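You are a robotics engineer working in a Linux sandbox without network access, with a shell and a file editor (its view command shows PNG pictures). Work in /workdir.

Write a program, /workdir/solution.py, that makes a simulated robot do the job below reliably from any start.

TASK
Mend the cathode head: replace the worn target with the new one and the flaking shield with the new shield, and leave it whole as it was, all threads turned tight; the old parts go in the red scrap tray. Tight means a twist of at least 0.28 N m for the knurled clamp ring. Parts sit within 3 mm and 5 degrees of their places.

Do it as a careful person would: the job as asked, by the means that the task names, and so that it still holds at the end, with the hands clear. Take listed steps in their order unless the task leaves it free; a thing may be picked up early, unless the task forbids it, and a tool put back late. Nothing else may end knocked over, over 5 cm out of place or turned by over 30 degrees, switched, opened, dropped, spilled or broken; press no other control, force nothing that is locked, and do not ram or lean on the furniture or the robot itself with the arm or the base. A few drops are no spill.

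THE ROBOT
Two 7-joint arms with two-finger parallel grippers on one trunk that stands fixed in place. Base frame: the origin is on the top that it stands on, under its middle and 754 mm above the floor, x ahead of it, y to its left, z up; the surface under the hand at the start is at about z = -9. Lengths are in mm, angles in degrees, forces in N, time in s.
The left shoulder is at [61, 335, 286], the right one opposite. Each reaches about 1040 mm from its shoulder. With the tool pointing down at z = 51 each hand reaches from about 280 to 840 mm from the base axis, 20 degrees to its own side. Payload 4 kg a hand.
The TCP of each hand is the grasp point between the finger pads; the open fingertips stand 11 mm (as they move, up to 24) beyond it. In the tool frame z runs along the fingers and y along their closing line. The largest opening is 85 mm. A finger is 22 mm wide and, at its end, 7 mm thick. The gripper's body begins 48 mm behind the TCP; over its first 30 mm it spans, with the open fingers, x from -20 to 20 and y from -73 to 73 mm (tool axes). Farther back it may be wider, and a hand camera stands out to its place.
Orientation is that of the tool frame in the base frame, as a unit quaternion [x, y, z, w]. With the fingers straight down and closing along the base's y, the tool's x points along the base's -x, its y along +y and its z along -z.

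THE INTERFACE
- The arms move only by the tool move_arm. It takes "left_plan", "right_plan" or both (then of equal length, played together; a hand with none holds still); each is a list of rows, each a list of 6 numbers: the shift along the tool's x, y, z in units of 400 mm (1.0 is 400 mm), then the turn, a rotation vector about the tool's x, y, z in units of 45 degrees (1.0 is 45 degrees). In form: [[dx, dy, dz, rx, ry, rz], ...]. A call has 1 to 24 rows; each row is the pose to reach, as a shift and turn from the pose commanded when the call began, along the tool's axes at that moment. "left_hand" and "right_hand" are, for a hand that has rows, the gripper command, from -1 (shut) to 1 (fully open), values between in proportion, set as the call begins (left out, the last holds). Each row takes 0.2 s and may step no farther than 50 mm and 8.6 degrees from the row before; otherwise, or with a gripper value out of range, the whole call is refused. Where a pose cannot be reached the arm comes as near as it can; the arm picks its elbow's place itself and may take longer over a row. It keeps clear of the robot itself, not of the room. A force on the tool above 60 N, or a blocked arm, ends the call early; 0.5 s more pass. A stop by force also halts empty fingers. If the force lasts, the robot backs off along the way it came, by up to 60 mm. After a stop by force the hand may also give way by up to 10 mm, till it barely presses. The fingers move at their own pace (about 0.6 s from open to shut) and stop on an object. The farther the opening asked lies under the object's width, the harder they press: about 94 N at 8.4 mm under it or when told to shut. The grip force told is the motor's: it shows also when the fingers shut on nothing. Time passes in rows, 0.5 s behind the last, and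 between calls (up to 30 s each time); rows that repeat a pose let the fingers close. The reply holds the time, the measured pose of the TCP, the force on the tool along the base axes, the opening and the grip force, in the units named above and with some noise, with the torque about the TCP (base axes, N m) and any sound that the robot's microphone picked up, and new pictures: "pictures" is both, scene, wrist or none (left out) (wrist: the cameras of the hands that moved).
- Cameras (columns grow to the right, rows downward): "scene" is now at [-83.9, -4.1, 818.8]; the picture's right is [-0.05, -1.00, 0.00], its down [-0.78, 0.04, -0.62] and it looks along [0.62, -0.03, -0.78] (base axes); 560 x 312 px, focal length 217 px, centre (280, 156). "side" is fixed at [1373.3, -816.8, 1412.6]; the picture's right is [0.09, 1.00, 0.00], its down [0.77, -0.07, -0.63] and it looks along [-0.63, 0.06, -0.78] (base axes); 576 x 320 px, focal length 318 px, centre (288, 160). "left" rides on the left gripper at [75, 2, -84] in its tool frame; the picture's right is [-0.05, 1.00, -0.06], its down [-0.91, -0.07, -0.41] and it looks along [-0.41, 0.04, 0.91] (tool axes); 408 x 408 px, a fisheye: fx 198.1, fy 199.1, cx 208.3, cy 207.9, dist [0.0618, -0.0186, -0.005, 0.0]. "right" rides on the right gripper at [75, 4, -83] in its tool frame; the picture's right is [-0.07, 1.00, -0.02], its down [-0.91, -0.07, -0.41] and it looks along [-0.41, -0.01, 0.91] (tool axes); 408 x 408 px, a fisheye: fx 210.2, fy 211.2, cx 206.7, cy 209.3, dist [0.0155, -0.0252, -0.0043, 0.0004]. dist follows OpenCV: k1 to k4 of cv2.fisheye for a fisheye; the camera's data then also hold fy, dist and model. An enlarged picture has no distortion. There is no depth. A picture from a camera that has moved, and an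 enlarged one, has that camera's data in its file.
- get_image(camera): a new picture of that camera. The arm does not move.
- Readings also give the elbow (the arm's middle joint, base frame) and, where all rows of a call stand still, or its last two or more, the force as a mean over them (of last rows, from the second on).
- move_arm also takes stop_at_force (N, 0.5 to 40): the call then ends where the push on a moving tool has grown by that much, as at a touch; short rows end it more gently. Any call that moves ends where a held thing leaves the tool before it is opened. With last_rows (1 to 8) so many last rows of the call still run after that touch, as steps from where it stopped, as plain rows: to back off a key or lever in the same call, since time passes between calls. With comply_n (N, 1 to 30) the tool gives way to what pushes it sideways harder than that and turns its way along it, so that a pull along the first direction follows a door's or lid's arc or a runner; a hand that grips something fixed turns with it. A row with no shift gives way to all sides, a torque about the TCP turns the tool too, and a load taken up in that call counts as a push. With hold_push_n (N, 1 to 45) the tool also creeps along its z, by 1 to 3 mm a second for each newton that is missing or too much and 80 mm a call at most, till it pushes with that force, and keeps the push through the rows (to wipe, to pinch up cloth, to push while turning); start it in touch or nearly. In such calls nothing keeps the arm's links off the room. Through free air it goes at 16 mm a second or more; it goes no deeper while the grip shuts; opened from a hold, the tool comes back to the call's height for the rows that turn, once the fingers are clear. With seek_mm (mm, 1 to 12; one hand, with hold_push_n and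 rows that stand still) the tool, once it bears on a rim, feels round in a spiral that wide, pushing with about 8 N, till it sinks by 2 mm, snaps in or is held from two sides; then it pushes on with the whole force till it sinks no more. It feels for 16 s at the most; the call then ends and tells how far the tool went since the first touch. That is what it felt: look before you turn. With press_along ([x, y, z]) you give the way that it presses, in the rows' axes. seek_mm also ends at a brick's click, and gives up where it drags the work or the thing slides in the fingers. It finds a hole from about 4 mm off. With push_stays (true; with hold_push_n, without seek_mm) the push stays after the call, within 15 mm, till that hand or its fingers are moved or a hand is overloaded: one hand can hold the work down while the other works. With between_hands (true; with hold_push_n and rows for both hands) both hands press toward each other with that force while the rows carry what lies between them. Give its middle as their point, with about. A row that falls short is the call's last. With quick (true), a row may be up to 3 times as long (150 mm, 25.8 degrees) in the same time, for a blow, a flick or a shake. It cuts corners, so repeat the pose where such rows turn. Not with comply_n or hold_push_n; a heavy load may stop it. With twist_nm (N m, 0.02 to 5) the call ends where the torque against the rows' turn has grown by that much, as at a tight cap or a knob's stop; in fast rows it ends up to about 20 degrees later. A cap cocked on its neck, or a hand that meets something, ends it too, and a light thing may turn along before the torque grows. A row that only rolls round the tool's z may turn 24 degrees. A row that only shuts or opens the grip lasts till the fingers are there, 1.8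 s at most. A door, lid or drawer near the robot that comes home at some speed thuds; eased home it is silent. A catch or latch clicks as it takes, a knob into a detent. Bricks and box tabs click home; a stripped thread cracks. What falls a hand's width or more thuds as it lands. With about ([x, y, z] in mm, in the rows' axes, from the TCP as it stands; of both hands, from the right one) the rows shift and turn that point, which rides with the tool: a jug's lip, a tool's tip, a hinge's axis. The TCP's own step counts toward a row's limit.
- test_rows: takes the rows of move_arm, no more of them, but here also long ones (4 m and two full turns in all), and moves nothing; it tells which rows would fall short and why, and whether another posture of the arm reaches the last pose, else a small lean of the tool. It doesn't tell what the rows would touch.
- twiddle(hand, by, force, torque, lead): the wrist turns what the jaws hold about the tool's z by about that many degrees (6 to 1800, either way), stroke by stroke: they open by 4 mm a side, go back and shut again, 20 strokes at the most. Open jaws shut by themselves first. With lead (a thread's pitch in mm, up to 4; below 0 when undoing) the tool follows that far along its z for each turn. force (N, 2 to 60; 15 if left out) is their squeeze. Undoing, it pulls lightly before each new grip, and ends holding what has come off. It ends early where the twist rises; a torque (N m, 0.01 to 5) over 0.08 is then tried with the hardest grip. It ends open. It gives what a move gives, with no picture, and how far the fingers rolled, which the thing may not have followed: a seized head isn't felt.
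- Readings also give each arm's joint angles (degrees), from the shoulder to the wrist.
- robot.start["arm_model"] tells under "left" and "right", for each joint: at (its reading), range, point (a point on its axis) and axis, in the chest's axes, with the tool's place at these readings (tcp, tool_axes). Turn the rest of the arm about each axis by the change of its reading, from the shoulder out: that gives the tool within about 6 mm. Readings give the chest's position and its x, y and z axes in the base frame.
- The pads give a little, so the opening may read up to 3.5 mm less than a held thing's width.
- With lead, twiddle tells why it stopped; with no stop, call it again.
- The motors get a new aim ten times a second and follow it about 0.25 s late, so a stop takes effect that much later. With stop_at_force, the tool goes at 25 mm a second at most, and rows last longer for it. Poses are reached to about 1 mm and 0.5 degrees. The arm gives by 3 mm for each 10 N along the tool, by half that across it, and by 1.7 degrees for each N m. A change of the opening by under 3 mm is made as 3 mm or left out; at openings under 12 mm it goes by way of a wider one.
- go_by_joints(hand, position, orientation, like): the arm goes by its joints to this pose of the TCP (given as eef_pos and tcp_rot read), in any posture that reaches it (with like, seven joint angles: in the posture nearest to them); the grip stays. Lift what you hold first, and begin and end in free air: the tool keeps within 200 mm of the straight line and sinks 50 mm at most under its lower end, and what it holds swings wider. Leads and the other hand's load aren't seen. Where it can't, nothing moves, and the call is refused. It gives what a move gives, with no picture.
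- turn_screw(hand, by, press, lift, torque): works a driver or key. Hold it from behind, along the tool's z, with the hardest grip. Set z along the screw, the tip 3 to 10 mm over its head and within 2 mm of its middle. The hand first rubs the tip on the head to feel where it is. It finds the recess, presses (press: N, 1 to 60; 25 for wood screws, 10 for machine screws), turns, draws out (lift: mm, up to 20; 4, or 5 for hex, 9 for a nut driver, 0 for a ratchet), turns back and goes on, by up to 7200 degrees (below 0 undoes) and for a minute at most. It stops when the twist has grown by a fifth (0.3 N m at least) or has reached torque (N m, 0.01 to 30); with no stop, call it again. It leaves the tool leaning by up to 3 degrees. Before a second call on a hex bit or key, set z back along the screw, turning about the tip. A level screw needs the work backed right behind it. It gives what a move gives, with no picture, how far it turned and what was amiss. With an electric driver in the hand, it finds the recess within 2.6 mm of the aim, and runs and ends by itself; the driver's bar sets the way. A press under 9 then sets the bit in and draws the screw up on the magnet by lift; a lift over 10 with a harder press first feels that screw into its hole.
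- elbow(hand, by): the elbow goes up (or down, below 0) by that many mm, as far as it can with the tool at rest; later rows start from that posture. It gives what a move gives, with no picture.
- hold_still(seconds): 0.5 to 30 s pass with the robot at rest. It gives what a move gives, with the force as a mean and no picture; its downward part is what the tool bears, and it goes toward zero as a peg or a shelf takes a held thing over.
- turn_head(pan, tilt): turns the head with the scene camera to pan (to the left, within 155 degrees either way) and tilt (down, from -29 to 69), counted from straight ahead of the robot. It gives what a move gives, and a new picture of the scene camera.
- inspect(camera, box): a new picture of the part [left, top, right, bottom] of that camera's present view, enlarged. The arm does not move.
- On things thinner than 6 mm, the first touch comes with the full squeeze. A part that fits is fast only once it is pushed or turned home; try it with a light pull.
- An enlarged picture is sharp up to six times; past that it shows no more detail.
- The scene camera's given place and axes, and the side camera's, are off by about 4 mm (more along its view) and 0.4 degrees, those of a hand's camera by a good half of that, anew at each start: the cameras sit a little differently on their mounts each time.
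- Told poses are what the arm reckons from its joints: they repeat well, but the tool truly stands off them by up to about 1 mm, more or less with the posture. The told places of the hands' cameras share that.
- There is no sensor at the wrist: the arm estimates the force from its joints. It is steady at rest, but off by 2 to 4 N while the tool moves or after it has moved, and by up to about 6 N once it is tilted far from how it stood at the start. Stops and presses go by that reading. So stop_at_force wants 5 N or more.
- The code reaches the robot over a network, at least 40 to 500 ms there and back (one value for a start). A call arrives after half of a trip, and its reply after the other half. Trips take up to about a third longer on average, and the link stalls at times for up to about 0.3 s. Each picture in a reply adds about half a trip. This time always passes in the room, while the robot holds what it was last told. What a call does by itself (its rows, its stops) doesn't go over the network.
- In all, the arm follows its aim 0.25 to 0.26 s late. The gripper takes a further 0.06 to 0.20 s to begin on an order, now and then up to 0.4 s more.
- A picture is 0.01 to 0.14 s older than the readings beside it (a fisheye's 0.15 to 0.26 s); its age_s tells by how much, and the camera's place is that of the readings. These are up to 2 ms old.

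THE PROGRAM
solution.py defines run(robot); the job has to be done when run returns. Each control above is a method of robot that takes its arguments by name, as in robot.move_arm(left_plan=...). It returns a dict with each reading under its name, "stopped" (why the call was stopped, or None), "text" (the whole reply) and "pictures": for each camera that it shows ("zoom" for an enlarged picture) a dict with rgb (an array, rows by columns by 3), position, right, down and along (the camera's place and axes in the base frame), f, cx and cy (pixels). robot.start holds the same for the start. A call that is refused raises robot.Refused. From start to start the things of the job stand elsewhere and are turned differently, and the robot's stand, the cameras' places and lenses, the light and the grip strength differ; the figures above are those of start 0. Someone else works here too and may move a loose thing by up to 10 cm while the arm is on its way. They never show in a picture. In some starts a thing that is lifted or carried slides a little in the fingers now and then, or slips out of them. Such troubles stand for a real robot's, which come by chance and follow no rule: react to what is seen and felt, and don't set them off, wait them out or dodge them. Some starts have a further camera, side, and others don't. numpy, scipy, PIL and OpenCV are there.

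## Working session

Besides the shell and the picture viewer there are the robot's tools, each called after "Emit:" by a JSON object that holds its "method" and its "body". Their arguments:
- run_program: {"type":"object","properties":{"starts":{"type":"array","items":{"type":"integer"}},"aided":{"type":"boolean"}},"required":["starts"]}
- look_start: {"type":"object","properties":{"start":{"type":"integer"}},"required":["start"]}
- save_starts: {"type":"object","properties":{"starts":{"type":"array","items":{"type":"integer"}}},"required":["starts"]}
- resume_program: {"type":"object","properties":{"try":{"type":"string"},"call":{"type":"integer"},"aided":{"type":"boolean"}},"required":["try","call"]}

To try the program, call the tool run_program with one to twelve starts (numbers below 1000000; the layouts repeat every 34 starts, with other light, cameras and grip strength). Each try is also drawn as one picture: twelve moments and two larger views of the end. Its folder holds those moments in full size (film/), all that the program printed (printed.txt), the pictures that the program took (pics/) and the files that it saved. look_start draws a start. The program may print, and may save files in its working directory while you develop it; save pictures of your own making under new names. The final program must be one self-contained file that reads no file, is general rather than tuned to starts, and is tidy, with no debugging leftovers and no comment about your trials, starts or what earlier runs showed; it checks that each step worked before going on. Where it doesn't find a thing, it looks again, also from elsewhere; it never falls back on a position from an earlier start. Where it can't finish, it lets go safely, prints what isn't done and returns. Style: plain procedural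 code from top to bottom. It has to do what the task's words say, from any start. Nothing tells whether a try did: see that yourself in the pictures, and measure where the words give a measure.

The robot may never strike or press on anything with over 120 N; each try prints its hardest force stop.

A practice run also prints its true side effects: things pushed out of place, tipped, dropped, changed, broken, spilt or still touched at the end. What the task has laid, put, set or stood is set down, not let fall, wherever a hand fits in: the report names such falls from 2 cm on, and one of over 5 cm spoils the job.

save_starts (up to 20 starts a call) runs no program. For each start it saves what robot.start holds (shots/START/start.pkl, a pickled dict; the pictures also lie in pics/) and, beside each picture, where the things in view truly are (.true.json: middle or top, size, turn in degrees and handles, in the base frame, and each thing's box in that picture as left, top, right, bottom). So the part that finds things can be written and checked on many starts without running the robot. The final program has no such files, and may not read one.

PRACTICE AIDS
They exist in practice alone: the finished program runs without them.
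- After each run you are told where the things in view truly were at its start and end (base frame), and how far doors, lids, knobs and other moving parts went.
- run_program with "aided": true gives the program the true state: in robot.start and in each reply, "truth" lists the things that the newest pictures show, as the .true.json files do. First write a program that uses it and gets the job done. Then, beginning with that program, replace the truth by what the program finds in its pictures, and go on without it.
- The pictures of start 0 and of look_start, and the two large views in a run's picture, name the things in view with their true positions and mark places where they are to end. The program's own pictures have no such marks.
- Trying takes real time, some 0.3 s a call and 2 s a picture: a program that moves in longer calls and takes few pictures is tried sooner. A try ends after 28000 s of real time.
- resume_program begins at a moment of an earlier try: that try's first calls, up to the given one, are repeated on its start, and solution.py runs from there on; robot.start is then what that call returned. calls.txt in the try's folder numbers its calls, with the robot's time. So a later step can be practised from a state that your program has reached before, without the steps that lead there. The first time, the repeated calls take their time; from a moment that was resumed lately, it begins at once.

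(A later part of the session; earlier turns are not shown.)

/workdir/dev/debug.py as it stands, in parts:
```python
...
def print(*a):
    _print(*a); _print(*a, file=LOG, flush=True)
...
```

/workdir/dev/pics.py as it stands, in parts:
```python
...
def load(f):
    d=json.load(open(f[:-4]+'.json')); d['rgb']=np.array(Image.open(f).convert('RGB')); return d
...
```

```bash
cd /workdir && cat src/e_handle.py src/f_ring.py
```

```text
def held_pose(hand):
    (p, R), (_, top, axis) = pose(hand), W["held"]
    return p + R @ top, R @ axis


def check_hold(hand):
    name = W["held"][0]
    if W["reply"][hand + "_grip_force"] < 8 or abs(opening(hand) - 2 * shape(name, "radius")) > 3.6:
        record(name, on_board(name, held_pose(hand)[0]), UP)
        record("head", *W["at"]["head"])
        W["held"] = None
        fingers(hand, 2 * shape(name, "radius") + PLAY)
        raise Setback(f"the {name} is not in the fingers")


def measure_hold(hand):
    """Looks how the part sits in the fingers."""
    check_hold(hand)
    name, guess, (p, R) = W["held"][0], held_pose(hand), pose(hand)
    view = close_up(hand, guess[0], shape(name, "radius") + (14 if guess[1][2] > 0 else 45))
    axes = np.array([turn(R[:, 1] * pitch) @ guess[1] for pitch in range(-40, 41, 8)])
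    for top, axis, _ in recognise(view, name, guess, grid(18, 2.0) @ R[:, [0, 2, 1]].T, axes, 2.0, 0.5):
        if abs((top - p) @ R[:, 1]) < 4 and abs(axis @ R[:, 1]) < 0.2 and np.linalg.norm(top - guess[0]) < 25:
            W["held"] = (name, R.T @ (top - p), R.T @ axis)
            return True
    return False


def ease(hand, p, R, point=np.zeros(3), step=8.0, **options):
    """Moves so that this point of the tool arrives truly, making up for what the arm is off its aim by just now."""
    (p0, R0), (p1, R1) = W["aim"][hand], pose(hand)
    return go(hand, p + flat(p0 + R0 @ point - p1 - R1 @ point), R, step, **options)


def clear_of(name, p, R, margin):
    """From a grip on the part, the place above it where the fingertips clear it by this margin."""
    lowest = p[2] + (hand_points(2 * shape(name, "radius")) @ R[2]).min()
    highest = middle_of(name, *W["at"][name])[2] + half_height(name, W["at"][name][1])
    return p + unit(UP - R[:, 1] * R[2, 1]) * (highest - lowest + margin)


def locate(name):
    """Looks where a part is now, unless it is on the head and the hand is just there."""
    if name not in W["mounted"]:
        sight(W["hand"], name)
    elif np.linalg.norm(pose(W["hand"])[0] - top_of(name)) > 150 or not spot(W["hand"], "head", 12):
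        sight(W["hand"], "head")


def choose_hand(name, goal):
    return min((plan_grip(hand, name, goal)[0] + 25 * (hand != W["hand"]), hand) for hand in HANDS)


def fetch(hand, name, goal):
    """Takes hold of a part, in a grip that suits where it is to go, and lifts it clear."""
    width = 2 * shape(name, "radius")
    if hand != W["hand"]:
        use(hand)
        locate(name)
    for _ in range(5):
        (top, axis), (_, p, R) = W["at"][name], plan_grip(hand, name, goal)
        travel(hand, clear_of(name, p, R, 22), R, width + PLAY)
        if not spot(hand, name, 16):
            locate(name)
        elif np.linalg.norm(top_of(name) - top) < 7 and angle(W["at"][name][1], axis) < 4:
            break
    else:
        raise Setback(f"the {name} could not be made out from close by")
    top, axis = W["at"][name]
    p, R = grip_pose(name, top, UP if angle(axis, UP) < 2.5 else axis, R)
    go(hand, clear_of(name, p, R, 5), R, step=8)
    if ease(hand, p, R, step=4, stop_at_force=8) and np.linalg.norm(pose(hand)[0] - p) > 2.5:
        raise Setback(f"the fingers met something on the way to the {name}")
    fingers(hand, width - (7.5 if "shield" in name else 5.0))
    p, R = pose(hand)
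    W["held"] = (name, R.T @ (top - p) * [1, 0, 1], R.T @ axis)
    check_hold(hand)
    if name in W["mounted"]:
        draw_off(hand, name)
    else:
        go(hand, W["aim"][hand][0] + 16 * UP, step=8, rest=2)
    measure_hold(hand)


def draw_off(hand, name):
    """Lifts a part off the head, rocking it under a light pull if it clings, and sees that the head stays behind."""
    (start, R), low = W["aim"][hand], pose(hand)[0][2]
    rocks = [(0, 0)] + [(0, 2.5), (0, -2.5), (2.5, 0), (-2.5, 0), (0, 5), (0, -5), (5, 0), (-5, 0)] * ("shield" in name)
    for x, y in rocks:
        go(hand, start + 5 * UP, turn(x * np.cross(UP, R[:, 1]) + y * R[:, 1]) @ R, step=2, rest=3, lag=9)
        if pose(hand)[0][2] > low + 3.5:
            break
    caught = go(hand, start + 12 * UP, R, step=2, rest=2, stop_at_force=10)
    check_hold(hand)
    if caught or (spot(hand, "head", 12) and top_of("head")[2] > on_board("head", start)[2] + 4):
        go(hand, start, R, step=2)
        release(hand)
        raise Setback(f"the {name} still holds on to the head")
    W["mounted"].discard(name)
    go(hand, start + (shape(name, "height") + 4) * UP, step=6, rest=2)


def release(hand):
    name = W["held"][0]
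    record(name, *held_pose(hand))
    W["held"] = None
    fingers(hand, 2 * shape(name, "radius") + PLAY - 3)
    go(hand, clear_of(name, *W["aim"][hand], 24), step=9, rest=3)


def carry(hand, goal, place):
    """Brings the held part over its place. Gives the pose in which it would stand there."""
    for _ in range(3):
        name, *held = W["held"]
        _, p, R = plan_placing(hand, name, held, goal, place)
        stopped = travel(hand, p, R)
        measure_hold(hand)
        if not stopped and np.linalg.norm(W["held"][1] - held[0]) < 2 and angle(W["held"][2], held[1]) < 2:
            break
    return p, R


def move_part(name, goal):
    """Takes a part to the tray or to a free place on the board, lowers it till it is felt to stand, and lets go."""
    hand = choose_hand(name, goal)[1]
    fetch(hand, name, goal)
    set_down(hand, goal)


def set_down(hand, goal):
    p, R = carry(hand, goal, place_for(hand, W["held"][0], goal))
    go(hand, p - 18 * UP, R, step=2.5, stop_at_force=6)
    check_hold(hand)
    release(hand)


def in_tray(name):
    middle = middle_of(name, *W["at"][name])
    over = middle[2] - half_height(name, W["at"][name][1]) - W["floor"]
    return outside(W["tray"], middle) < -8 and over < TRAY_RIM - 5


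def scrap(name):
    """Puts an old part in the tray, and looks that it lies there."""
    for _ in range(4):
        sight_tray(W["hand"])
        locate(name)
        if in_tray(name):
            return
        move_part(name, "tray")
    raise Stuck(f"the {name} won't stay in the tray")


def seat_error(hand, name):
    """Looks how far a part on the head stands over its place, how far beside it, and how much it is tilted."""
    view = close_up(hand, top_of("head") + 10 * UP, 76)
    if not spot_in(view, "head", W["at"]["head"], 14):
        raise Setback("the head is no longer where it was seen")
    place, shifts = seat_of(name), np.vstack([grid(6, 1.5) + z * UP for z in (0, 4, 8, 12)])
    found = [f for f in recognise(view, name, (place, UP), shifts, UP[None], 2.0)
             if apart(f[0], place) < 9 and -3 < f[0][2] - place[2] < 16]
    if not found:
        raise Setback(f"the {name} is not seen on the head")
    top, axis, _ = found[0]
    record(name, top, axis)
    return top[2] - place[2], apart(top, place), angle(axis, W["at"]["head"][1])


def lower_onto_head(hand, name, nudge):
    """Centres the held part over the post and lowers it till it bears. Tells how far over its place it stands."""
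    for _ in range(4):
        head = top_of("head")
        carry(hand, "head", seat_of(name))
        if not (spot(hand, "head", 12) or spot(hand, "head", 120)):
            sight(hand, "head")
        elif apart(head, top_of("head")) < 4:
            break
    _, top, axis = W["held"]
    place, height, R = seat_of(name), shape(name, "height"), W["aim"][hand][1]
    R = turn(swing(R @ axis, UP)) @ R
    p, foot = place - R @ top, top - axis * height
    clear = (max([POST_TOP] + [SEATS[part] for part in W["mounted"]]) - SEATS[name]) * W["scale"] + height
    for gap in (5.5, 2.5):
        ease(hand, p + nudge + (clear + gap) * UP, R, foot, step=2)
    ease(hand, p + nudge - 5 * UP, R, foot, step=1.5, stop_at_force=6)
    check_hold(hand)
    return held_pose(hand)[0][2] - place[2]


def mount(name, proud):
    """Puts a part on the head; it has found its way in once it stands less than proud over its place."""
    for _ in range(5):
        locate(name)
        cost, hand = choose_hand(name, "head")
        if cost < 60 and angle(W["at"][name][1], UP) < 40:
            break
        move_part(name, "board")
    fetch(hand, name, "head")
    W["heard"] = ""
    for nudge in [0 * UP, 0 * UP] + [0.9 * heading(degrees) for degrees in (0, 180, 90, 270)]:
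        if lower_onto_head(hand, name, nudge) < proud:
            break
    release(hand)
    over, beside, tilt = seat_error(hand, name)
    if over > proud + 0.2 or beside > 2 or tilt > 2.5:
        raise Setback(f"the {name} does not sit in its place")
    W["mounted"].add(name)


# The thread's pitch in mm, a stroke in degrees, the twist that is aimed at and the least that counts as tight in N m.
PITCH, STROKE, TWIST, TIGHT = 1.0, 264.0, 0.65, 0.42


def ring_hand():
    """The hand that stands best straight over the head."""
    def cost(hand):
        far = apart(top_of("head"), shoulder(hand))
        return far / 10 + max(far - 720, 238 - far, 0) * 10 + 15 * (hand != W["hand"])

    return use(min(HANDS, key=cost))


def ring_pose(hand, roll):
    return grip_pose("clamp ring", top_of("clamp ring"), UP, frame(bearing(top_of("head") - shoulder(hand)) + roll))


def straddle_ring(hand):
    """Brings the open fingers down on both sides of the ring."""
    locate("clamp ring")
    p, R = ring_pose(hand, 0)
    travel(hand, p + 40 * UP, R, 2 * shape("clamp ring", "radius") + PLAY)
    seat_error(hand, "clamp ring")
    p, R = ring_pose(hand, 0)
    go(hand, p + 21 * UP, R, step=8)
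    if ease(hand, p, R, step=4, stop_at_force=8):
        rise(hand)
        raise Setback("the fingers met something on the way to the clamp ring")


def roll_by(hand, degrees, step, lead=0.0, rest=0, **options):
    """Rolls the tool clockwise as seen from above, going down by lead for each turn."""
    p, R = W["aim"][hand]
    turns = np.linspace(0, degrees, int(abs(degrees) / step) + 2)
    poses = [(p - UP * lead * a / 360, R @ turn([0, 0, a])) for a in turns]
    return play(hand, poses[:1] * 3 * ("hold_push_n" in options) + poses[1:] + poses[-1:] * rest, **options)


def wind_back(hand, roll):
    """Opens the fingers and rolls to where a stroke begins. Tells how far the ring stands over its tight place."""
    fingers(hand, 2 * shape("clamp ring", "radius") + PLAY)
    roll_by(hand, roll_of(hand, *W["aim"][hand]) - roll, 22, rest=4)
    return seat_error(hand, "clamp ring")[0]


def clasp_ring(hand, roll, squeeze):
    """Shuts the fingers on the ring. Tells how hard this grip can press the head down without sliding."""
    ease(hand, *ring_pose(hand, roll))
    fingers(hand, 2 * shape("clamp ring", "radius") - squeeze)
    if abs(opening(hand) - 2 * shape("clamp ring", "radius")) > 3.6:
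        fingers(hand, 2 * shape("clamp ring", "radius") + PLAY)
        raise Setback("the clamp ring is not in the fingers")
    return float(np.clip(0.3 * W["reply"][hand + "_grip_force"], 7, 20))


def unscrew_ring():
    """Turns the ring back, pressing the head down to break it loose, till it rises no more."""
    hand = ring_hand()
    straddle_ring(hand)
    over = wind_back(hand, -STROKE / 2)
    for _ in range(14):
        push = clasp_ring(hand, -STROKE / 2, 10)
        first = 24.0 * (over < 0.4)
        if first:
            roll_by(hand, -first, 3, hold_push_n=push)
        roll_by(hand, first - STROKE, 18, PITCH)
        before, over = over, wind_back(hand, -STROKE / 2)
        if over > 1.5 and over - before < 0.35:
            break
    go(hand, W["aim"][hand][0] + 38 * UP, step=10)


def take_ring_off():
    if "clamp ring" in W["mounted"]:
        unscrew_ring()
    locate("clamp ring")
    move_part("clamp ring", "board")


def twist_borne(hand, push):
    """Strains the clasped ring a little farther and lets go. The torque drops by the twist that the ring bore."""
    go(hand, W["aim"][hand][0] - 0.3 * push * UP, step=3, lag=12)
    roll_by(hand, 1.7, 1, rest=2, lag=12)
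    strained = W["reply"][hand + "_torque"][2]
    fingers(hand, 2 * shape("clamp ring", "radius") + PLAY)
    return strained - W["reply"][hand + "_torque"][2]


def tighten_ring():
    """Runs the ring down till it stops, then twists it slowly, with the head pressed down, till it is tight."""
    hand, down = ring_hand(), False
    straddle_ring(hand)
    for _ in range(18):
        over = wind_back(hand, STROKE / 2)
        if down and over < 0.6:
            push = clasp_ring(hand, STROKE / 2, 12)
            roll_by(hand, 20, 1, hold_push_n=push, twist_nm=TWIST)
            W["twist"] = twist_borne(hand, push)
            down = W["twist"] > 0.12
            if W["twist"] > TIGHT:
                break
        else:
            push = clasp_ring(hand, STROKE / 2, 5)
            down = roll_by(hand, STROKE, 13.5, PITCH, hold_push_n=push, twist_nm=0.35) or over < 0.6
    go(hand, W["aim"][hand][0] + 42 * UP, step=10)
    if over > 0.6:
        raise Stuck("the clamp ring does not run down its thread")
```

```bash
cd /workdir && cat src/g_run.py; cat dev/build.sh dev/debug.py dev/ed.py dev/resume.py dev/lg.sh
```

```text
def snap_shield():
    """Presses on the new shield with both fingertips, harder each time, till it is heard or seen to be home."""
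    name, hand, width = "new shield", ring_hand(), 43 * W["scale"]
    locate(name)
    R = frame(bearing(top_of("head") - shoulder(hand)))
    travel(hand, top_of(name) + (tip(width) + 22) * UP, R, 70)
    seat_error(hand, name)
    touch, W["heard"] = top_of(name) + tip(width) * UP, ""
    go(hand, touch + 7 * UP, step=5, width=width, rest=2)
    ease(hand, touch - 5 * UP, R, step=2, stop_at_force=6)
    for force, rock in ((24, 0), (45, 0), (45, 1.5)):
        if "snap" not in W["heard"]:
            p = W["aim"][hand][0]
            play(hand, [(p, turn(rock * heading(45 * k)) @ R) for k in range(9)] + [(p, R)], hold_push_n=force)
    go(hand, touch + 6 * UP, R, step=3)
    go(hand, touch + 22 * UP, step=6, width=70, rest=3)
    over, beside, tilt = seat_error(hand, name)
    if beside > 2 or tilt > 2.5 or over > 4:
        W["mounted"].discard(name)
        persist(mount, name, 4.0)
    if over > (1.2 if "snap" in W["heard"] else 0.7):
        raise Setback("the new shield has not snapped home")


def stand_back(hand):
    """Sets down what the hand still holds, lets go and takes the hand out of the way."""
    try:
        if W["held"] and hand == W["hand"]:
            set_down(hand, "board")
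    except Setback as setback:
        print("While setting down:", setback)
    if W["reply"][hand + "_grip_force"] > 5:
        fingers(hand, opening(hand) + PLAY)
    rise(hand)
    park(hand)


def run(robot):
    begin(robot)
    steps = [("finding the kit", find_kit),
             ("measuring the head", ring_hand),
             ("scrapping the flaking shield", scrap, "flaking shield"),
             ("taking the clamp ring off", take_ring_off),
             ("scrapping the worn target", scrap, "worn target"),
             ("putting the new target in", mount, "new target", 1.0),
             ("putting the clamp ring on", mount, "clamp ring", 5.0),
             ("tightening the clamp ring", tighten_ring),
             ("putting the new shield on", mount, "new shield", 4.0),
             ("pressing the new shield home", snap_shield),
             ("a last look at the flaking shield", scrap, "flaking shield"),
             ("a last look at the worn target", scrap, "worn target")]
    try:
        while steps:
            persist(*steps[0][1:])
            steps.pop(0)
        print(f"The new parts are on and the old ones in the tray. The clamp ring bore {W['twist']:.2f} N m.")
        if W["twist"] <= TIGHT:
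            print("Not done for sure: tightening the clamp ring")
    except (Stuck, robot.Refused) as reason:
        print(f"Stopped because {reason}. Not done:", "; ".join(step[0] for step in steps))
    for hand in HANDS:
        stand_back(hand)
#!/bin/bash
cd /workdir
cat src/[a-z]_*.py > solution.py
[ "$1" = final ] || cat dev/debug.py >> solution.py
python -m py_compile solution.py && wc -l solution.py


# ---------------- development logging ----------------
import pickle, time, traceback, copy
np.set_printoptions(suppress=True, linewidth=220, precision=2)
DBG = dict(calls=0, depth=0, truth={}, snaps={})
def _short(v):
    if isinstance(v, np.ndarray):
        if v.shape == (3, 3):
            l, a = lean_and_azimuth(v); return "R(az%.0f,lean%.1f)" % (a, np.linalg.norm(l))
        return str(v.round(2) if np.abs(v).max() > 1.01 else v.round(3)) if v.size < 12 else "arr"
    if isinstance(v, dict): return "view" if "rgb" in v else "{" + ",".join(_short(x) for x in v.values()) + "}"
    if isinstance(v, (list, tuple)): return "(" + ",".join(_short(x) for x in v[:4]) + ")"
    if isinstance(v, float): return "%.2f" % v
    if callable(v): return getattr(v, "__name__", "f")
    return str(v)[:110]
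LOG = open("log.txt", "w")
_print = print
def print(*a):
    _print(*a); _print(*a, file=LOG, flush=True)
def _log(*a): _print("%4d %5.0f" % (DBG["calls"], W["reply"]["time_s"]), " " * DBG["depth"], *a, file=LOG, flush=True)
def _true(name):
    t = DBG["truth"].get({"head": "cathode head", "clamp ring": "knurled clamp ring"}.get(name, name))
    return "" if not t else "TRUE %s %s tilt %s yaw %s" % (t["centre"][:2], t["foot_top_z"], t.get("tilt"), t["yaw"])
def _wrap(name, enter=False, after=None):
    f = globals()[name]
    def g(*a, **k):
        if enter: _log(">", name, *[_short(x) for x in a])
        DBG["depth"] += 1
        try: r = f(*a, **k)
        finally: DBG["depth"] -= 1
        if after: _log(name, *[_short(x[0] if isinstance(x, tuple) else x) for x in a], "->", _short(r), after(r, *a))
        return r
    g.__name__ = name
    globals()[name] = g
for _n in "fetch set_down move_part unscrew_ring tighten_ring sight release survey scrap mount take_ring_off snap_shield".split(): _wrap(_n, True)
_wrap("spot_in", after=lambda r, v, n, *a: (_short(top_of(n)) + " tilt %.1f " % angle(W["at"][n][1], UP) + " q %s " % DBG.get("q") if r else "") + _true(n))
_wrap("measure_hold", after=lambda r, h: _short(W["held"]) + " q %s w %.1f" % (DBG.get("q"), opening(h)))
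_wrap("calibrate", after=lambda r, h: "trim %s scale %.4f floor %.1f bal %s" % (W["trim"][h], W["scale"], W["floor"], W["balance"]))
_wrap("find_kit", after=lambda r: "%s %s scale %s " % (_short(W["board"]), _short(W["tray"]), W["scale"]) + " ".join(n + _short(top_of(n)) for n in ("head", "new target", "new shield")))
_wrap("sight_tray", after=lambda r, h: _short(W["tray"]))
for _n in "seat_error lower_onto_head plan_grip twist_borne".split(): _wrap(_n, after=lambda *a: "")
_recognise = recognise
def recognise(*a, **k):
    r = _recognise(*a, **k); DBG["q"] = [round(x[2], 2) for x in r[:1]]; return r
class _Robot:
    def __init__(s, r): s.r = r; s.start = r.start; s.Refused = r.Refused
    def __getattr__(s, n):
        def call(**k):
            r = getattr(s.r, n)(**k); DBG["calls"] += 1
            for t in r.get("truth") or []: DBG["truth"][t["name"]] = t
            if n == "move_arm":
                h = "left" if "left_plan" in k else "right"
                o = {a: b for a, b in k.items() if not a.endswith("_plan")}
                snd = [l for l in r["text"].split("\n") if "sound" in l.lower() or "heard" in l.lower()]
                if r["stopped"] or snd or set(o) - {h + "_hand"} or (o and len(k[h + "_plan"]) == 1):
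                    R = Rotation.from_quat(r[h + "_tcp_rot"]).as_matrix()
                    _log("  move", {a[:9]: _short(b) for a, b in o.items()}, r[h + "_eef_pos"], _short(R), "F", r[h + "_wrist_force"], "T", r[h + "_torque"][2], "w", r[h + "_gripper_width"], "g", r[h + "_grip_force"], (r["stopped"] or "")[:110], *snd)
            return r
        return call
_persist = persist
def persist(step, *a):
    if DBG["depth"] == 0 and step is not calibrate:
        DBG["n"] = DBG.get("n", 0) + 1
        if DBG["n"] < DBG.get("skip", 0): return
        DBG["snaps"][DBG["calls"]] = copy.deepcopy({k: v for k, v in W.items() if k not in ("robot", "reply", "lens")} | dict(n=DBG["n"], lens={h: {k: v for k, v in l.items() if k != "rgb"} for h, l in W["lens"].items()}))
    return _persist(step, *a)
_run = run
def run(robot):
    try: _run(_Robot(robot))
    except Exception: print(traceback.format_exc())
    _log("END cpu %.0f" % time.process_time())
    pickle.dump(DBG["snaps"], open("snaps.pkl", "wb"))
def rep(f,a,b,n=1):
    f='/workdir/'+f if '/' in f else __import__('glob').glob('/workdir/src/%s_*.py'%f)[0]
    s=open(f).read()
    assert s.count(a)>=1 and (n==0 or s.count(a)==n),(f,s.count(a),a[:70])
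    open(f,'w').write(s.replace(a,b))
def fn(f,name,b):
    import re
    f=__import__('glob').glob('/workdir/src/%s_*.py'%f)[0]
    s=open(f).read()
    m=re.search(r'^def %s\(.*?(?=^\S|\Z)'%name,s,re.S|re.M); assert m,name
    open(f,'w').write(s[:m.start()]+(b.strip('\n')+'\n\n\n' if b else '')+s[m.end():])
import sys,pickle,base64,os
run,call=sys.argv[1],int(sys.argv[2])
S=pickle.load(open(f'/workdir/runs/{run}/snaps.pkl','rb'))
if call not in S: print({k:v['n'] for k,v in S.items()}); sys.exit()
os.system('/workdir/dev/build.sh')
open('/workdir/solution.py','a').write(f'''
def begin(robot):
    import base64
    W.update(pickle.loads(base64.b64decode({base64.b64encode(pickle.dumps(S[call]))!r})), robot=robot, reply=robot.start)
    for l in W["lens"].values(): l["rgb"]=np.zeros((408,408,3))
    DBG["skip"]=W["n"]; DBG["calls"]={call}
'''+(open(sys.argv[3]).read() if len(sys.argv)>3 else ''))
#!/bin/bash
# usage: lg.sh run from to [exclude-regex]
r=/workdir/runs/${1/_/_start}
awk -v a=$2 -v b=$3 '($1+0>=a && $1+0<=b && $1 ~ /^[0-9]+$/){p=1} ($1 ~ /^[0-9]+$/ && ($1+0>b || $1+0<a)){p=0} p' $r/log.txt | grep -v "${4:-XXXX}" | sed 's/stopped in row/row/; s/(right hand)//; s/(left hand)//; s/spot_in view//; s/the force on the tool changed by as much as was asked.*now l[a-z]*/FORCE/; s/the torque grew by the amount asked.*/TWIST/; s/the force on the tool changed.*now l*/FORCE/; s/  */ /g; s/\[ /[/g' | cut -c1-${W:-190}
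```

```bash
cd /workdir && W=220 dev/lg.sh 021_26 20 56; echo; W=200 dev/lg.sh 021_31 20 60
```

```text
 20 53 head [409.42 -267.79 23.87] 20 -> True [409.87 -268.01 23.85] tilt 0.2 q [0.87] TRUE [410.0, -268.0] [7.0, 48.0] tilt 0 yaw -73.0
 22 58 head [409.87 -268.01 23.85] 20 -> True [409.55 -267.98 23.73] tilt 0.2 q [0.99] TRUE [410.0, -268.0] [7.0, 48.0] tilt 0 yaw -73.0
 25 61 move {'stop_at_f': '6'} [353.9, -277.9, 44.8] R(az10,lean0.1) F [0.0, 0.6, 3.9] T -0.02 w 0.0 g 30.4 row 14 : FORCE
 26 66 calibrate right -> None trim [-0.52 -0.95 -1.42 0.11 0.09 0.13] scale 0.9605 floor 7.4 bal [0.97 0.95 1.1 ]
 26 66 > scrap flaking shield
 28 70 sight_tray right -> None {[499.71 -479.8 0. ],[89.97 61.8 ],120.26}
 28 70 > sight right head
 30 73 head [409.88 -267.84 20.8 ] 40 -> True [409.96 -267.66 20.83] tilt 0.0 q [1.0] TRUE [410.0, -268.0] [7.0, 48.0] tilt 0 yaw -73.0
 30 73 > move_part flaking shield tray
 30 73 plan_grip left flaking shield tray -> (19.52,[406.82 -262.29 55.74],R(az-60,lean51.0)) 
 30 73 plan_grip right flaking shield tray -> (7.36,[409.96 -267.66 58.71],R(az10,lean0.0)) 
 30 73 > fetch right flaking shield tray
 30 73 plan_grip right flaking shield tray -> (7.36,[409.96 -267.66 58.71],R(az10,lean0.0)) 
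 32 79 flaking shield [409.97 -267.66 64.15] 16 -> True [410.16 -268. 64.46] tilt 0.1 q [0.92] TRUE [410.0, -268.0] [21.0, 64.0] tilt 0 yaw -73.0
 34 81 move {'stop_at_f': '8'} [409.9, -268.0, 58.6] R(az10,lean0.1) F [1.3, 0.0, 2.0] T 0.13 w 70.0 g 0.0 
 35 83 move {'right_han': '0.16'} [409.8, -267.9, 58.8] R(az10,lean0.2) F [1.3, -0.3, 1.8] T 0.05 w 56.3 g 39.4 
 38 88 move {} [411.6, -268.3, 64.0] R(az10,lean2.2) F [3.7, 0.8, 2.4] T 0.04 w 56.3 g 38.8 heard: pop
 39 90 move {'stop_at_f': '10'} [410.0, -268.5, 70.2] R(az10,lean0.3) F [1.6, 0.3, 0.9] T -0.12 w 56.3 g 39.1 
 40 92 head [409.96 -267.66 20.83] 12 -> True [410.94 -268.97 20.63] tilt 0.1 q [0.64] TRUE [411.0, -269.0] [7.0, 48.0] tilt 0 yaw -73.0
 42 94 measure_hold right -> True (flaking shield,[-0.02 -0.13 -5.58],[0. -0. -1.]) q [0.84] w 56.3
 42 94 > set_down right tray
 45 101 measure_hold right -> True (flaking shield,[0.16 -0.02 -5.54],[0. -0. -1.]) q [0.88] w 56.3
 46 101 move {'stop_at_f': '6'} [532.3, -511.1, 49.0] R(az-21,lean0.3) F [0.2, 1.0, 1.6] T 0.17 w 56.3 g 39.3 row 8 : FORCE
 46 104 > release right
 47 104 move {'right_han': '0.57'} [532.3, -511.1, 48.9] R(az-21,lean0.3) F [0.4, 1.0, 1.0] T 0.18 w 67.2 g 0.1 
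 51 111 sight_tray right -> None {[496.72 -475.39 0. ],[89.88 61.71],120.26}
 51 111 > sight right flaking shield
 53 113 flaking shield [532.45 -511.17 54.54] 40 -> True [535.68 -516.78 54.12] tilt 3.1 q [0.86] TRUE [536.0, -517.0] [11.0, 54.0] tilt 0 yaw -104.0
 53 113 > take_ring_off
 53 113 > unscrew_ring
 53 113 > sight right head
 55 116 head [410.94 -268.97 20.63] 40 -> True [410.88 -268.53 20.53] tilt 0.0 q [1.0] TRUE [411.0, -269.0] [7.0, 48.0] tilt 0 yaw -73.0

 20 54 head [710.57 40.05 17.42] 20 -> True [714.37 43.11 17.19] tilt 0.1 q [0.82] TRUE [713.0, 41.0] [3.0, 45.0] tilt 0 yaw 16.0
 22 59 head [714.37 43.11 17.19] 20 -> True [715.01 38.96 17.3 ] tilt 0.1 q [0.92] TRUE [713.0, 41.0] [3.0, 45.0] tilt 0 yaw 16.0
 25 62 move {'stop_at_f': '6'} [657.9, 65.3, 40.6] R(az-24,lean0.3) F [0.1, -0.1, 2.9] T 0.12 w 0.0 g 51.6 row 16 : FORCE
 26 67 calibrate left -> None trim [-0.97 1.61 2.09 -0.04 -0.02 0.02] scale 1.0182 floor 2.3 bal [0.96 0.94 1.12]
 26 67 > scrap flaking shield
 28 70 sight_tray left -> None {[917.77 42.12 0. ],[82.51 62.96],176.82}
 28 70 > sight left head
 30 73 head [713.11 40.95 16.6 ] 40 -> True [713.43 40.68 16.12] tilt 0.0 q [1.0] TRUE [713.0, 41.0] [3.0, 45.0] tilt 0 yaw 16.0
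 30 73 > move_part flaking shield tray
 30 73 plan_grip left flaking shield tray -> (13.53,[709.35 42.5 52.74],R(az-24,lean42.0)) 
 30 73 plan_grip right flaking shield tray -> (14.90,[708.93 38.14 51.98],R(az30,lean51.0)) 
 30 73 > fetch left flaking shield tray
 30 73 plan_grip left flaking shield tray -> (13.53,[709.35 42.5 52.74],R(az-24,lean42.0)) 
 32 80 flaking shield [713.42 40.7 62.04] 16 -> True [713.97 41.1 62.96] tilt 6.0 q [0.92] TRUE [713.0, 41.0] [17.0, 63.0] tilt 0 yaw 16.0
 32 80 plan_grip left flaking shield tray -> (17.21,[708.95 42.49 53.95],R(az-22,lean39.2)) 
 34 83 flaking shield [713.97 41.1 62.96] 16 -> True [713.49 40.72 63.48] tilt 0.9 q [0.97] TRUE [713.0, 41.0] [17.0, 63.0] tilt 0 yaw 16.0
 34 83 plan_grip left flaking shield tray -> (14.39,[709.33 42.4 54.17],R(az-24,lean42.0)) 
 36 86 flaking shield [713.49 40.72 63.48] 16 -> True [713.92 40.35 62.88] tilt 6.4 q [0.95] TRUE [713.0, 41.0] [17.0, 63.0] tilt 0 yaw 16.0
 36 86 plan_grip left flaking shield tray -> (14.08,[708.85 42.46 54.1 ],R(az-24,lean36.0)) 
 38 89 flaking shield [713.92 40.35 62.88] 16 -> True [713.44 40.57 63.52] tilt 0.7 q [1.0] TRUE [713.0, 41.0] [17.0, 63.0] tilt 0 yaw 16.0
 38 89 plan_grip left flaking shield tray -> (13.73,[709.21 42.45 54.22],R(az-24,lean42.0)) 
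 40 92 flaking shield [713.44 40.57 63.52] 16 -> True [714.06 40.98 62.63] tilt 6.0 q [0.91] TRUE [713.0, 41.0] [17.0, 63.0] tilt 0 yaw 16.0
Trying again: the flaking shield could not be made out from close by
 40 92 > scrap flaking shield
 42 95 sight_tray left -> None {[917.9 41.9 0. ],[82.51 62.89],176.82}
 42 95 > sight left head
 44 97 head [713.43 40.68 16.12] 40 -> True [713.49 40.8 16.49] tilt 0.0 q [1.0] TRUE [713.0, 41.0] [3.0, 45.0] tilt 0 yaw 16.0
 44 97 > move_part flaking shield tray
 44 97 plan_grip left flaking shield tray -> (13.52,[709.42 42.61 53.11],R(az-24,lean42.0)) 
 44 97 plan_grip right flaking shield tray -> (14.90,[708.99 38.25 52.35],R(az30,lean51.0)) 
 44 97 > fetch left flaking shield tray
 44 97 plan_grip left flaking shield tray -> (13.52,[709.42 42.61 53.11],R(az-24,lean42.0)) 
 46 104 flaking shield [713.49 40.81 62.41] 16 -> True [714.09 40.55 62.71] tilt 6.2 q [0.91] TRUE [713.0, 41.0] [17.0, 63.0] tilt 0 yaw 16.0
 46 104 plan_grip left flaking shield tray -> (14.67,[709.05 42.5 53.93],R(az-23,lean36.0)) 
 48 107 flaking shield [714.09 40.55 62.71] 16 -> True [713.15 40.76 63.49] tilt 0.8 q [1.0] TRUE [713.0, 41.0] [17.0, 63.0] tilt 0 yaw 16.0
 48 107 plan_grip left flaking shield tray -> (13.94,[708.89 42.64 54.18],R(az-24,lean42.0)) 
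 50 110 flaking shield [713.15 40.76 63.49] 16 -> True [713.5 41.02 62.81] tilt 6.0 q [0.91] TRUE [713.0, 41.0] [17.0, 63.0] tilt 0 yaw 16.0
 50 110 plan_grip left flaking shield tray -> (18.16,[708.19 42.58 53.57],R(az-22,lean42.2)) 
 52 113 flaking shield [713.5 41.02 62.81] 16 -> True [713.68 40.71 62.71] tilt 4.8 q [0.95] TRUE [713.0, 41.0] [17.0, 63.0] tilt 0 yaw 16.0
 54 114 move {'stop_at_f': '8'} [707.9, 42.4, 53.7] R(az-23,lean42.1) F [1.3, -0.1, 1.6] T -0.16 w 73.7 g 0.0 
 55 117 move {'left_hand': '0.24'} [708.2, 43.3, 54.2] R(az-23,lean42.1) F [0.1, 2.8, 2.7] T -0.22 w 60.1 g 56.8 
 57 121 move {} [707.2, 43.3, 57.5] R(az-23,lean44.2) F [-0.2, 2.0, -0.3] T -0.17 w 60.1 g 55.3 heard: pop
 59 124 move {'stop_at_f': '10'} [707.8, 42.8, 65.5] R(az-23,lean41.7) F [0.2, 0.2, -1.3] T -0.37 w 60.1 g 54.6 
 60 125 head [713.49 40.8 16.49] 12 -> True [713.4 40.78 16.76] tilt 0.1 q [0.78] TRUE [713.0, 41.0] [3.0, 45.0] tilt 0 yaw 16.0
```

```bash
cd /workdir && ls runs/021_start26; cat runs/021_start26/calls.txt | sed -n 36,56p | cut -c1-260; cat dev/pics.py; cat dev/ld.py
```

```text
calls.txt
film
film.png
log.txt
pics
printed.txt
snaps.pkl
solution.py
36 87.0 s move_arm
37 88.5 s move_arm
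38 90.0 s move_arm
39 91.8 s move_arm
40 92.0 s inspect
41 94.4 s move_arm
42 94.5 s inspect
43 100.4 s move_arm
44 101.3 s move_arm
45 101.4 s inspect
46 103.8 s move_arm
47 104.9 s move_arm
48 107.3 s move_arm
49 108.2 s move_arm
50 111.3 s move_arm
51 111.4 s inspect
52 113.3 s move_arm
53 113.5 s inspect
54 116.5 s move_arm
55 116.7 s inspect
56 120.7 s move_arm
import sys,glob,json,re
import numpy as np
from PIL import Image
sys.path.insert(0,'/workdir/dev')
def zooms(run):
    calls=[int(l.split()[0]) for l in open(run+'/calls.txt') if l.strip().endswith('inspect')]
    fs=sorted(glob.glob(run+'/pics/*_zoom.png'),key=lambda f:int(re.findall(r'(\d+)_zoom',f)[0]))
    return dict(zip(calls[len(calls)-len(fs):],fs))
def load(f):
    d=json.load(open(f[:-4]+'.json')); d['rgb']=np.array(Image.open(f).convert('RGB')); return d
if __name__=='__main__':
    from mont import mont
    fs=[]
    for a in sys.argv[1:]:
        if '_' in a: Z=zooms('/workdir/runs/'+a.replace('_','_start'))
        else: fs.append(Z[int(a)])
    mont(fs,'/workdir/dev/m.png',min(len(fs),4),408 if len(fs)<5 else 340)
import pickle,glob,time,sys
sys.path.insert(0,'/workdir/dev')
for f in sorted(glob.glob('/workdir/src/[a-z]_*.py')):
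    if 'v0' not in f: exec(compile(open(f).read(),f,'exec'))
np.set_printoptions(suppress=True,linewidth=200,precision=2)
def P(d):
    c=dict(d['pic']); c['rgb']=cv2.imdecode(c['rgb'],1); return c
def ttop(T,n):
    t=T[n]; return np.array([t['centre'][0],t['centre'][1],t['centre'][2]+t['size'][2]/2])
```

```bash
cd /workdir && python dev/pics.py 021_26 28 45 51 53; cat runs/021_start26/printed.txt | head -20; ls runs/021_start26/pics | head -40; ls runs/021_start26/film
```

```text
Trying again: the clamp ring is not in the fingers
The new parts are on and the old ones in the tray. The clamp ring bore 0.72 N m.
000_left.json
000_left.png
000_right.json
000_right.png
000_scene.json
000_scene.png
000_side.json
000_side.png
007_scene.json
007_scene.png
008_zoom.json
008_zoom.png
009_zoom.json
009_zoom.png
010_zoom.json
010_zoom.png
011_zoom.json
011_zoom.png
012_zoom.json
012_zoom.png
013_zoom.json
013_zoom.png
016_zoom.json
016_zoom.png
018_zoom.json
018_zoom.png
021_zoom.json
021_zoom.png
025_zoom.json
025_zoom.png
028_zoom.json
028_zoom.png
036_zoom.json
036_zoom.png
038_zoom.json
038_zoom.png
041_zoom.json
041_zoom.png
051_zoom.json
051_zoom.png
00_0s.png
01_36s.png
02_58s.png
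03_85s.png
04_113s.png
05_145s.png
06_181s.png
07_229s.png
08_288s.png
09_359s.png
10_427s.png
11_524s.png
```

View /workdir/dev/m.png

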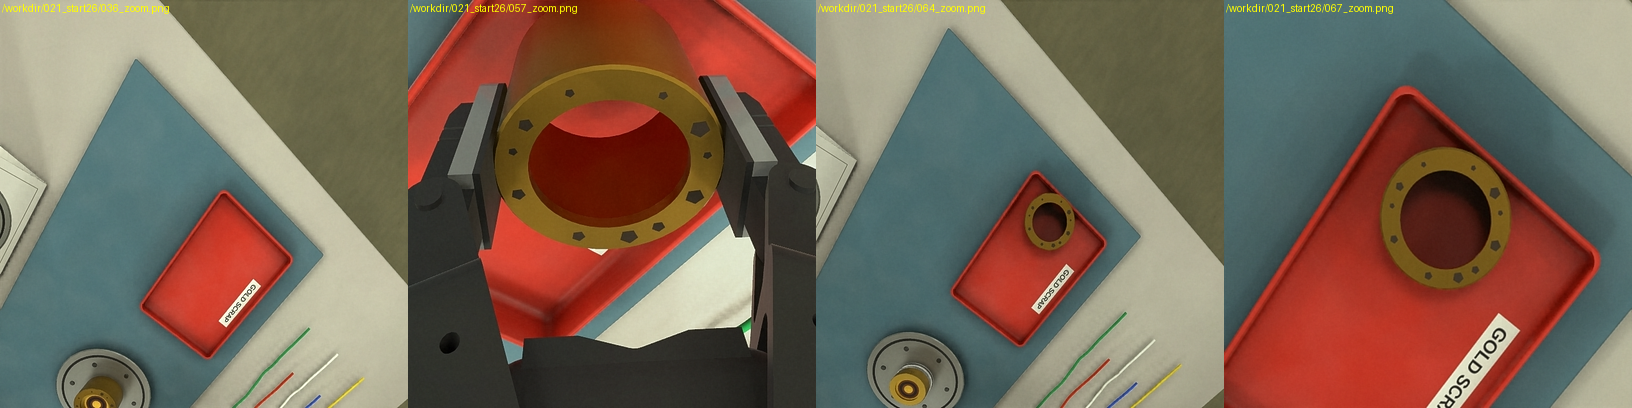

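```bash
cd /workdir && cp -r src old/src_ctx6 && python - <<'E'
import json,glob,numpy as np
for s in range(34):
    fs=glob.glob(f'shots/{s}/pics/*.true.json')
    T={}
    for f in fs:
        d=json.load(open(f))
        for t in (d if isinstance(d,list) else d.get('things',d)):
            T[t['name']]=t
    if 'cathode head' not in T: print(s,'none'); continue
    h=np.array(T['cathode head']['centre'][:2])
    dl,dr=np.linalg.norm(h-[61,335]),np.linalg.norm(h-[61,-335])
    o=lambda n:(int(np.linalg.norm(np.array(T[n]['centre'][:2])-h)) if n in T else None)
    print(s,h,int(dl),int(dr),'shield',o('new shield'),'target',o('new target'),end=' | ' if s%2==0 else '\n')
E
W=170 dev/lg.sh 021_29 270 300 | head -30; python dev/pics.py 021_29 281 284 286 288
```

```text
0 [712. -75.] 769 701 shield 218 target 224 | 1 [734. -90.] 795 716 shield 284 target 178
2 [719.  97.] 699 787 shield 246 target 261 | 3 [652.  97.] 637 732 shield 168 target 135
4 [ 368. -174.] 594 346 shield 242 target 185 | 5 [667. 119.] 643 757 shield 131 target 244
6 [688. 115.] 664 771 shield 219 target 189 | 7 [ 303. -362.] 737 243 shield 221 target 159
8 [712.  74.] 701 768 shield 275 target 131 | 9 [669.  70.] 663 730 shield 194 target 138
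10 [735. 141.] 701 825 shield 201 target 268 | 11 [669. 110.] 648 753 shield 207 target 177
12 [706. -94.] 774 688 shield 187 target 283 | 13 [ 335. -310.] 700 275 shield 204 target 166
14 [ 675. -165.] 791 637 shield 218 target 219 | 15 [ 306. -240.] 625 262 shield 141 target 131
16 [654.  79.] 645 723 shield 244 target 254 | 17 [665.  88.] 652 737 shield 245 target 135
18 [658. 236.] 605 826 shield 245 target 125 | 19 [662. -70.] 724 656 shield 212 target 104
20 [696.  37.] 701 735 shield 274 target 185 | 21 [694. 159.] 657 802 shield 183 target 213
22 [716.  38.] 719 753 shield 240 target 120 | 23 [717.  50.] 715 760 shield 172 target 233
24 [672. -89.] 743 658 shield 232 target 205 | 25 [676. -93.] 749 660 shield 235 target 128
26 [ 410. -268.] 696 355 shield 251 target 180 | 27 [686. 234.] 633 845 shield 249 target 141
28 [670. 171.] 630 791 shield 167 target 237 | 29 [ 726. -120.] 805 698 shield 233 target 273
30 [709. -40.] 748 711 shield 241 target 175 | 31 [713.  41.] 715 752 shield 126 target 251
32 [664.  95.] 649 740 shield 218 target 142 | 33 [ 396. -175.] 610 371 shield 284 target 259
 270 545 move {'right_han': '0.57'} [727.3, -120.1, 59.5] R(az128,lean0.1) F [0.2, 0.0, 0.1] T 0.15 w 67.0 g 0.0 
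 272 548 head [726.6 -120.34 15.71] 14 -> True [726.83 -120.52 15.71] tilt 0.1 q [0.6] TRUE [727.0, -120.0] [0.0, 45.0] tilt 0 yaw -6.0
 272 548 seat_error right clamp ring -> (-0.18,0.18,0.41) 
 274 550 move {'right_han': '-0.02'} [726.5, -119.7, 61.9] R(az150,lean0.3) F [-0.4, -0.3, 0.2] T -0.03 w 53.6 g 57.0 
 275 551 move {'hold_push': '17.10', 'twist_nm': '0.65'} [728.4, -120.8, 58.8] R(az141,lean0.4) F [-0.7, 0.7, -0.3] T 0.14 w 52.9 g 56.7 row 14 : TWIST
 278 558 move {'right_han': '0.57'} [728.5, -120.9, 58.7] R(az140,lean0.4) F [0.1, 1.2, -0.3] T 0.21 w 67.7 g 0.1 
 278 560 twist_borne right 17.10 -> 0.70 
 279 562 > mount new shield 4.00
 279 562 > sight right new shield
 281 566 new shield [498.69 -143.7 47.77] 40 -> False TRUE [559.0, -194.0] [-11.0, 75.0] tilt 90 yaw 123.0
 282 566 new shield [498.69 -143.7 47.77] 130 -> False TRUE [559.0, -194.0] [-11.0, 75.0] tilt 90 yaw 123.0
 284 569 new shield [498.69 -143.7 73.03] 175 180 -> False TRUE [559.0, -194.0] [-11.0, 75.0] tilt 90 yaw 123.0
 286 578 new shield [498.69 -143.7 73.03] 175 180 -> False TRUE [559.0, -194.0] [-11.0, 75.0] tilt 90 yaw 123.0
 288 589 new shield [498.69 -143.7 73.03] 175 180 -> False TRUE [559.0, -194.0] [-11.0, 75.0] tilt 90 yaw 123.0
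 290 599 new shield [465.38 -89.7 73.03] 175 180 -> False TRUE [559.0, -194.0] [-11.0, 75.0] tilt 90 yaw 123.0
 292 609 new shield [465.38 -89.7 73.03] 175 180 -> False TRUE [559.0, -194.0] [-11.0, 75.0] tilt 90 yaw 123.0
 294 616 new shield [465.38 -89.7 73.03] 175 180 -> False TRUE [559.0, -194.0] [-11.0, 75.0] tilt 90 yaw 123.0
 296 626 new shield [698.54 -146.57 73.03] 175 180 -> False TRUE [559.0, -194.0] [-11.0, 75.0] tilt 90 yaw 123.0
 298 635 new shield [698.54 -146.57 73.03] 175 180 -> False TRUE [559.0, -194.0] [-11.0, 75.0] tilt 90 yaw 123.0
 300 644 new shield [698.54 -146.57 73.03] 175 180 -> False TRUE [559.0, -194.0] [-11.0, 75.0] tilt 90 yaw 123.0
```

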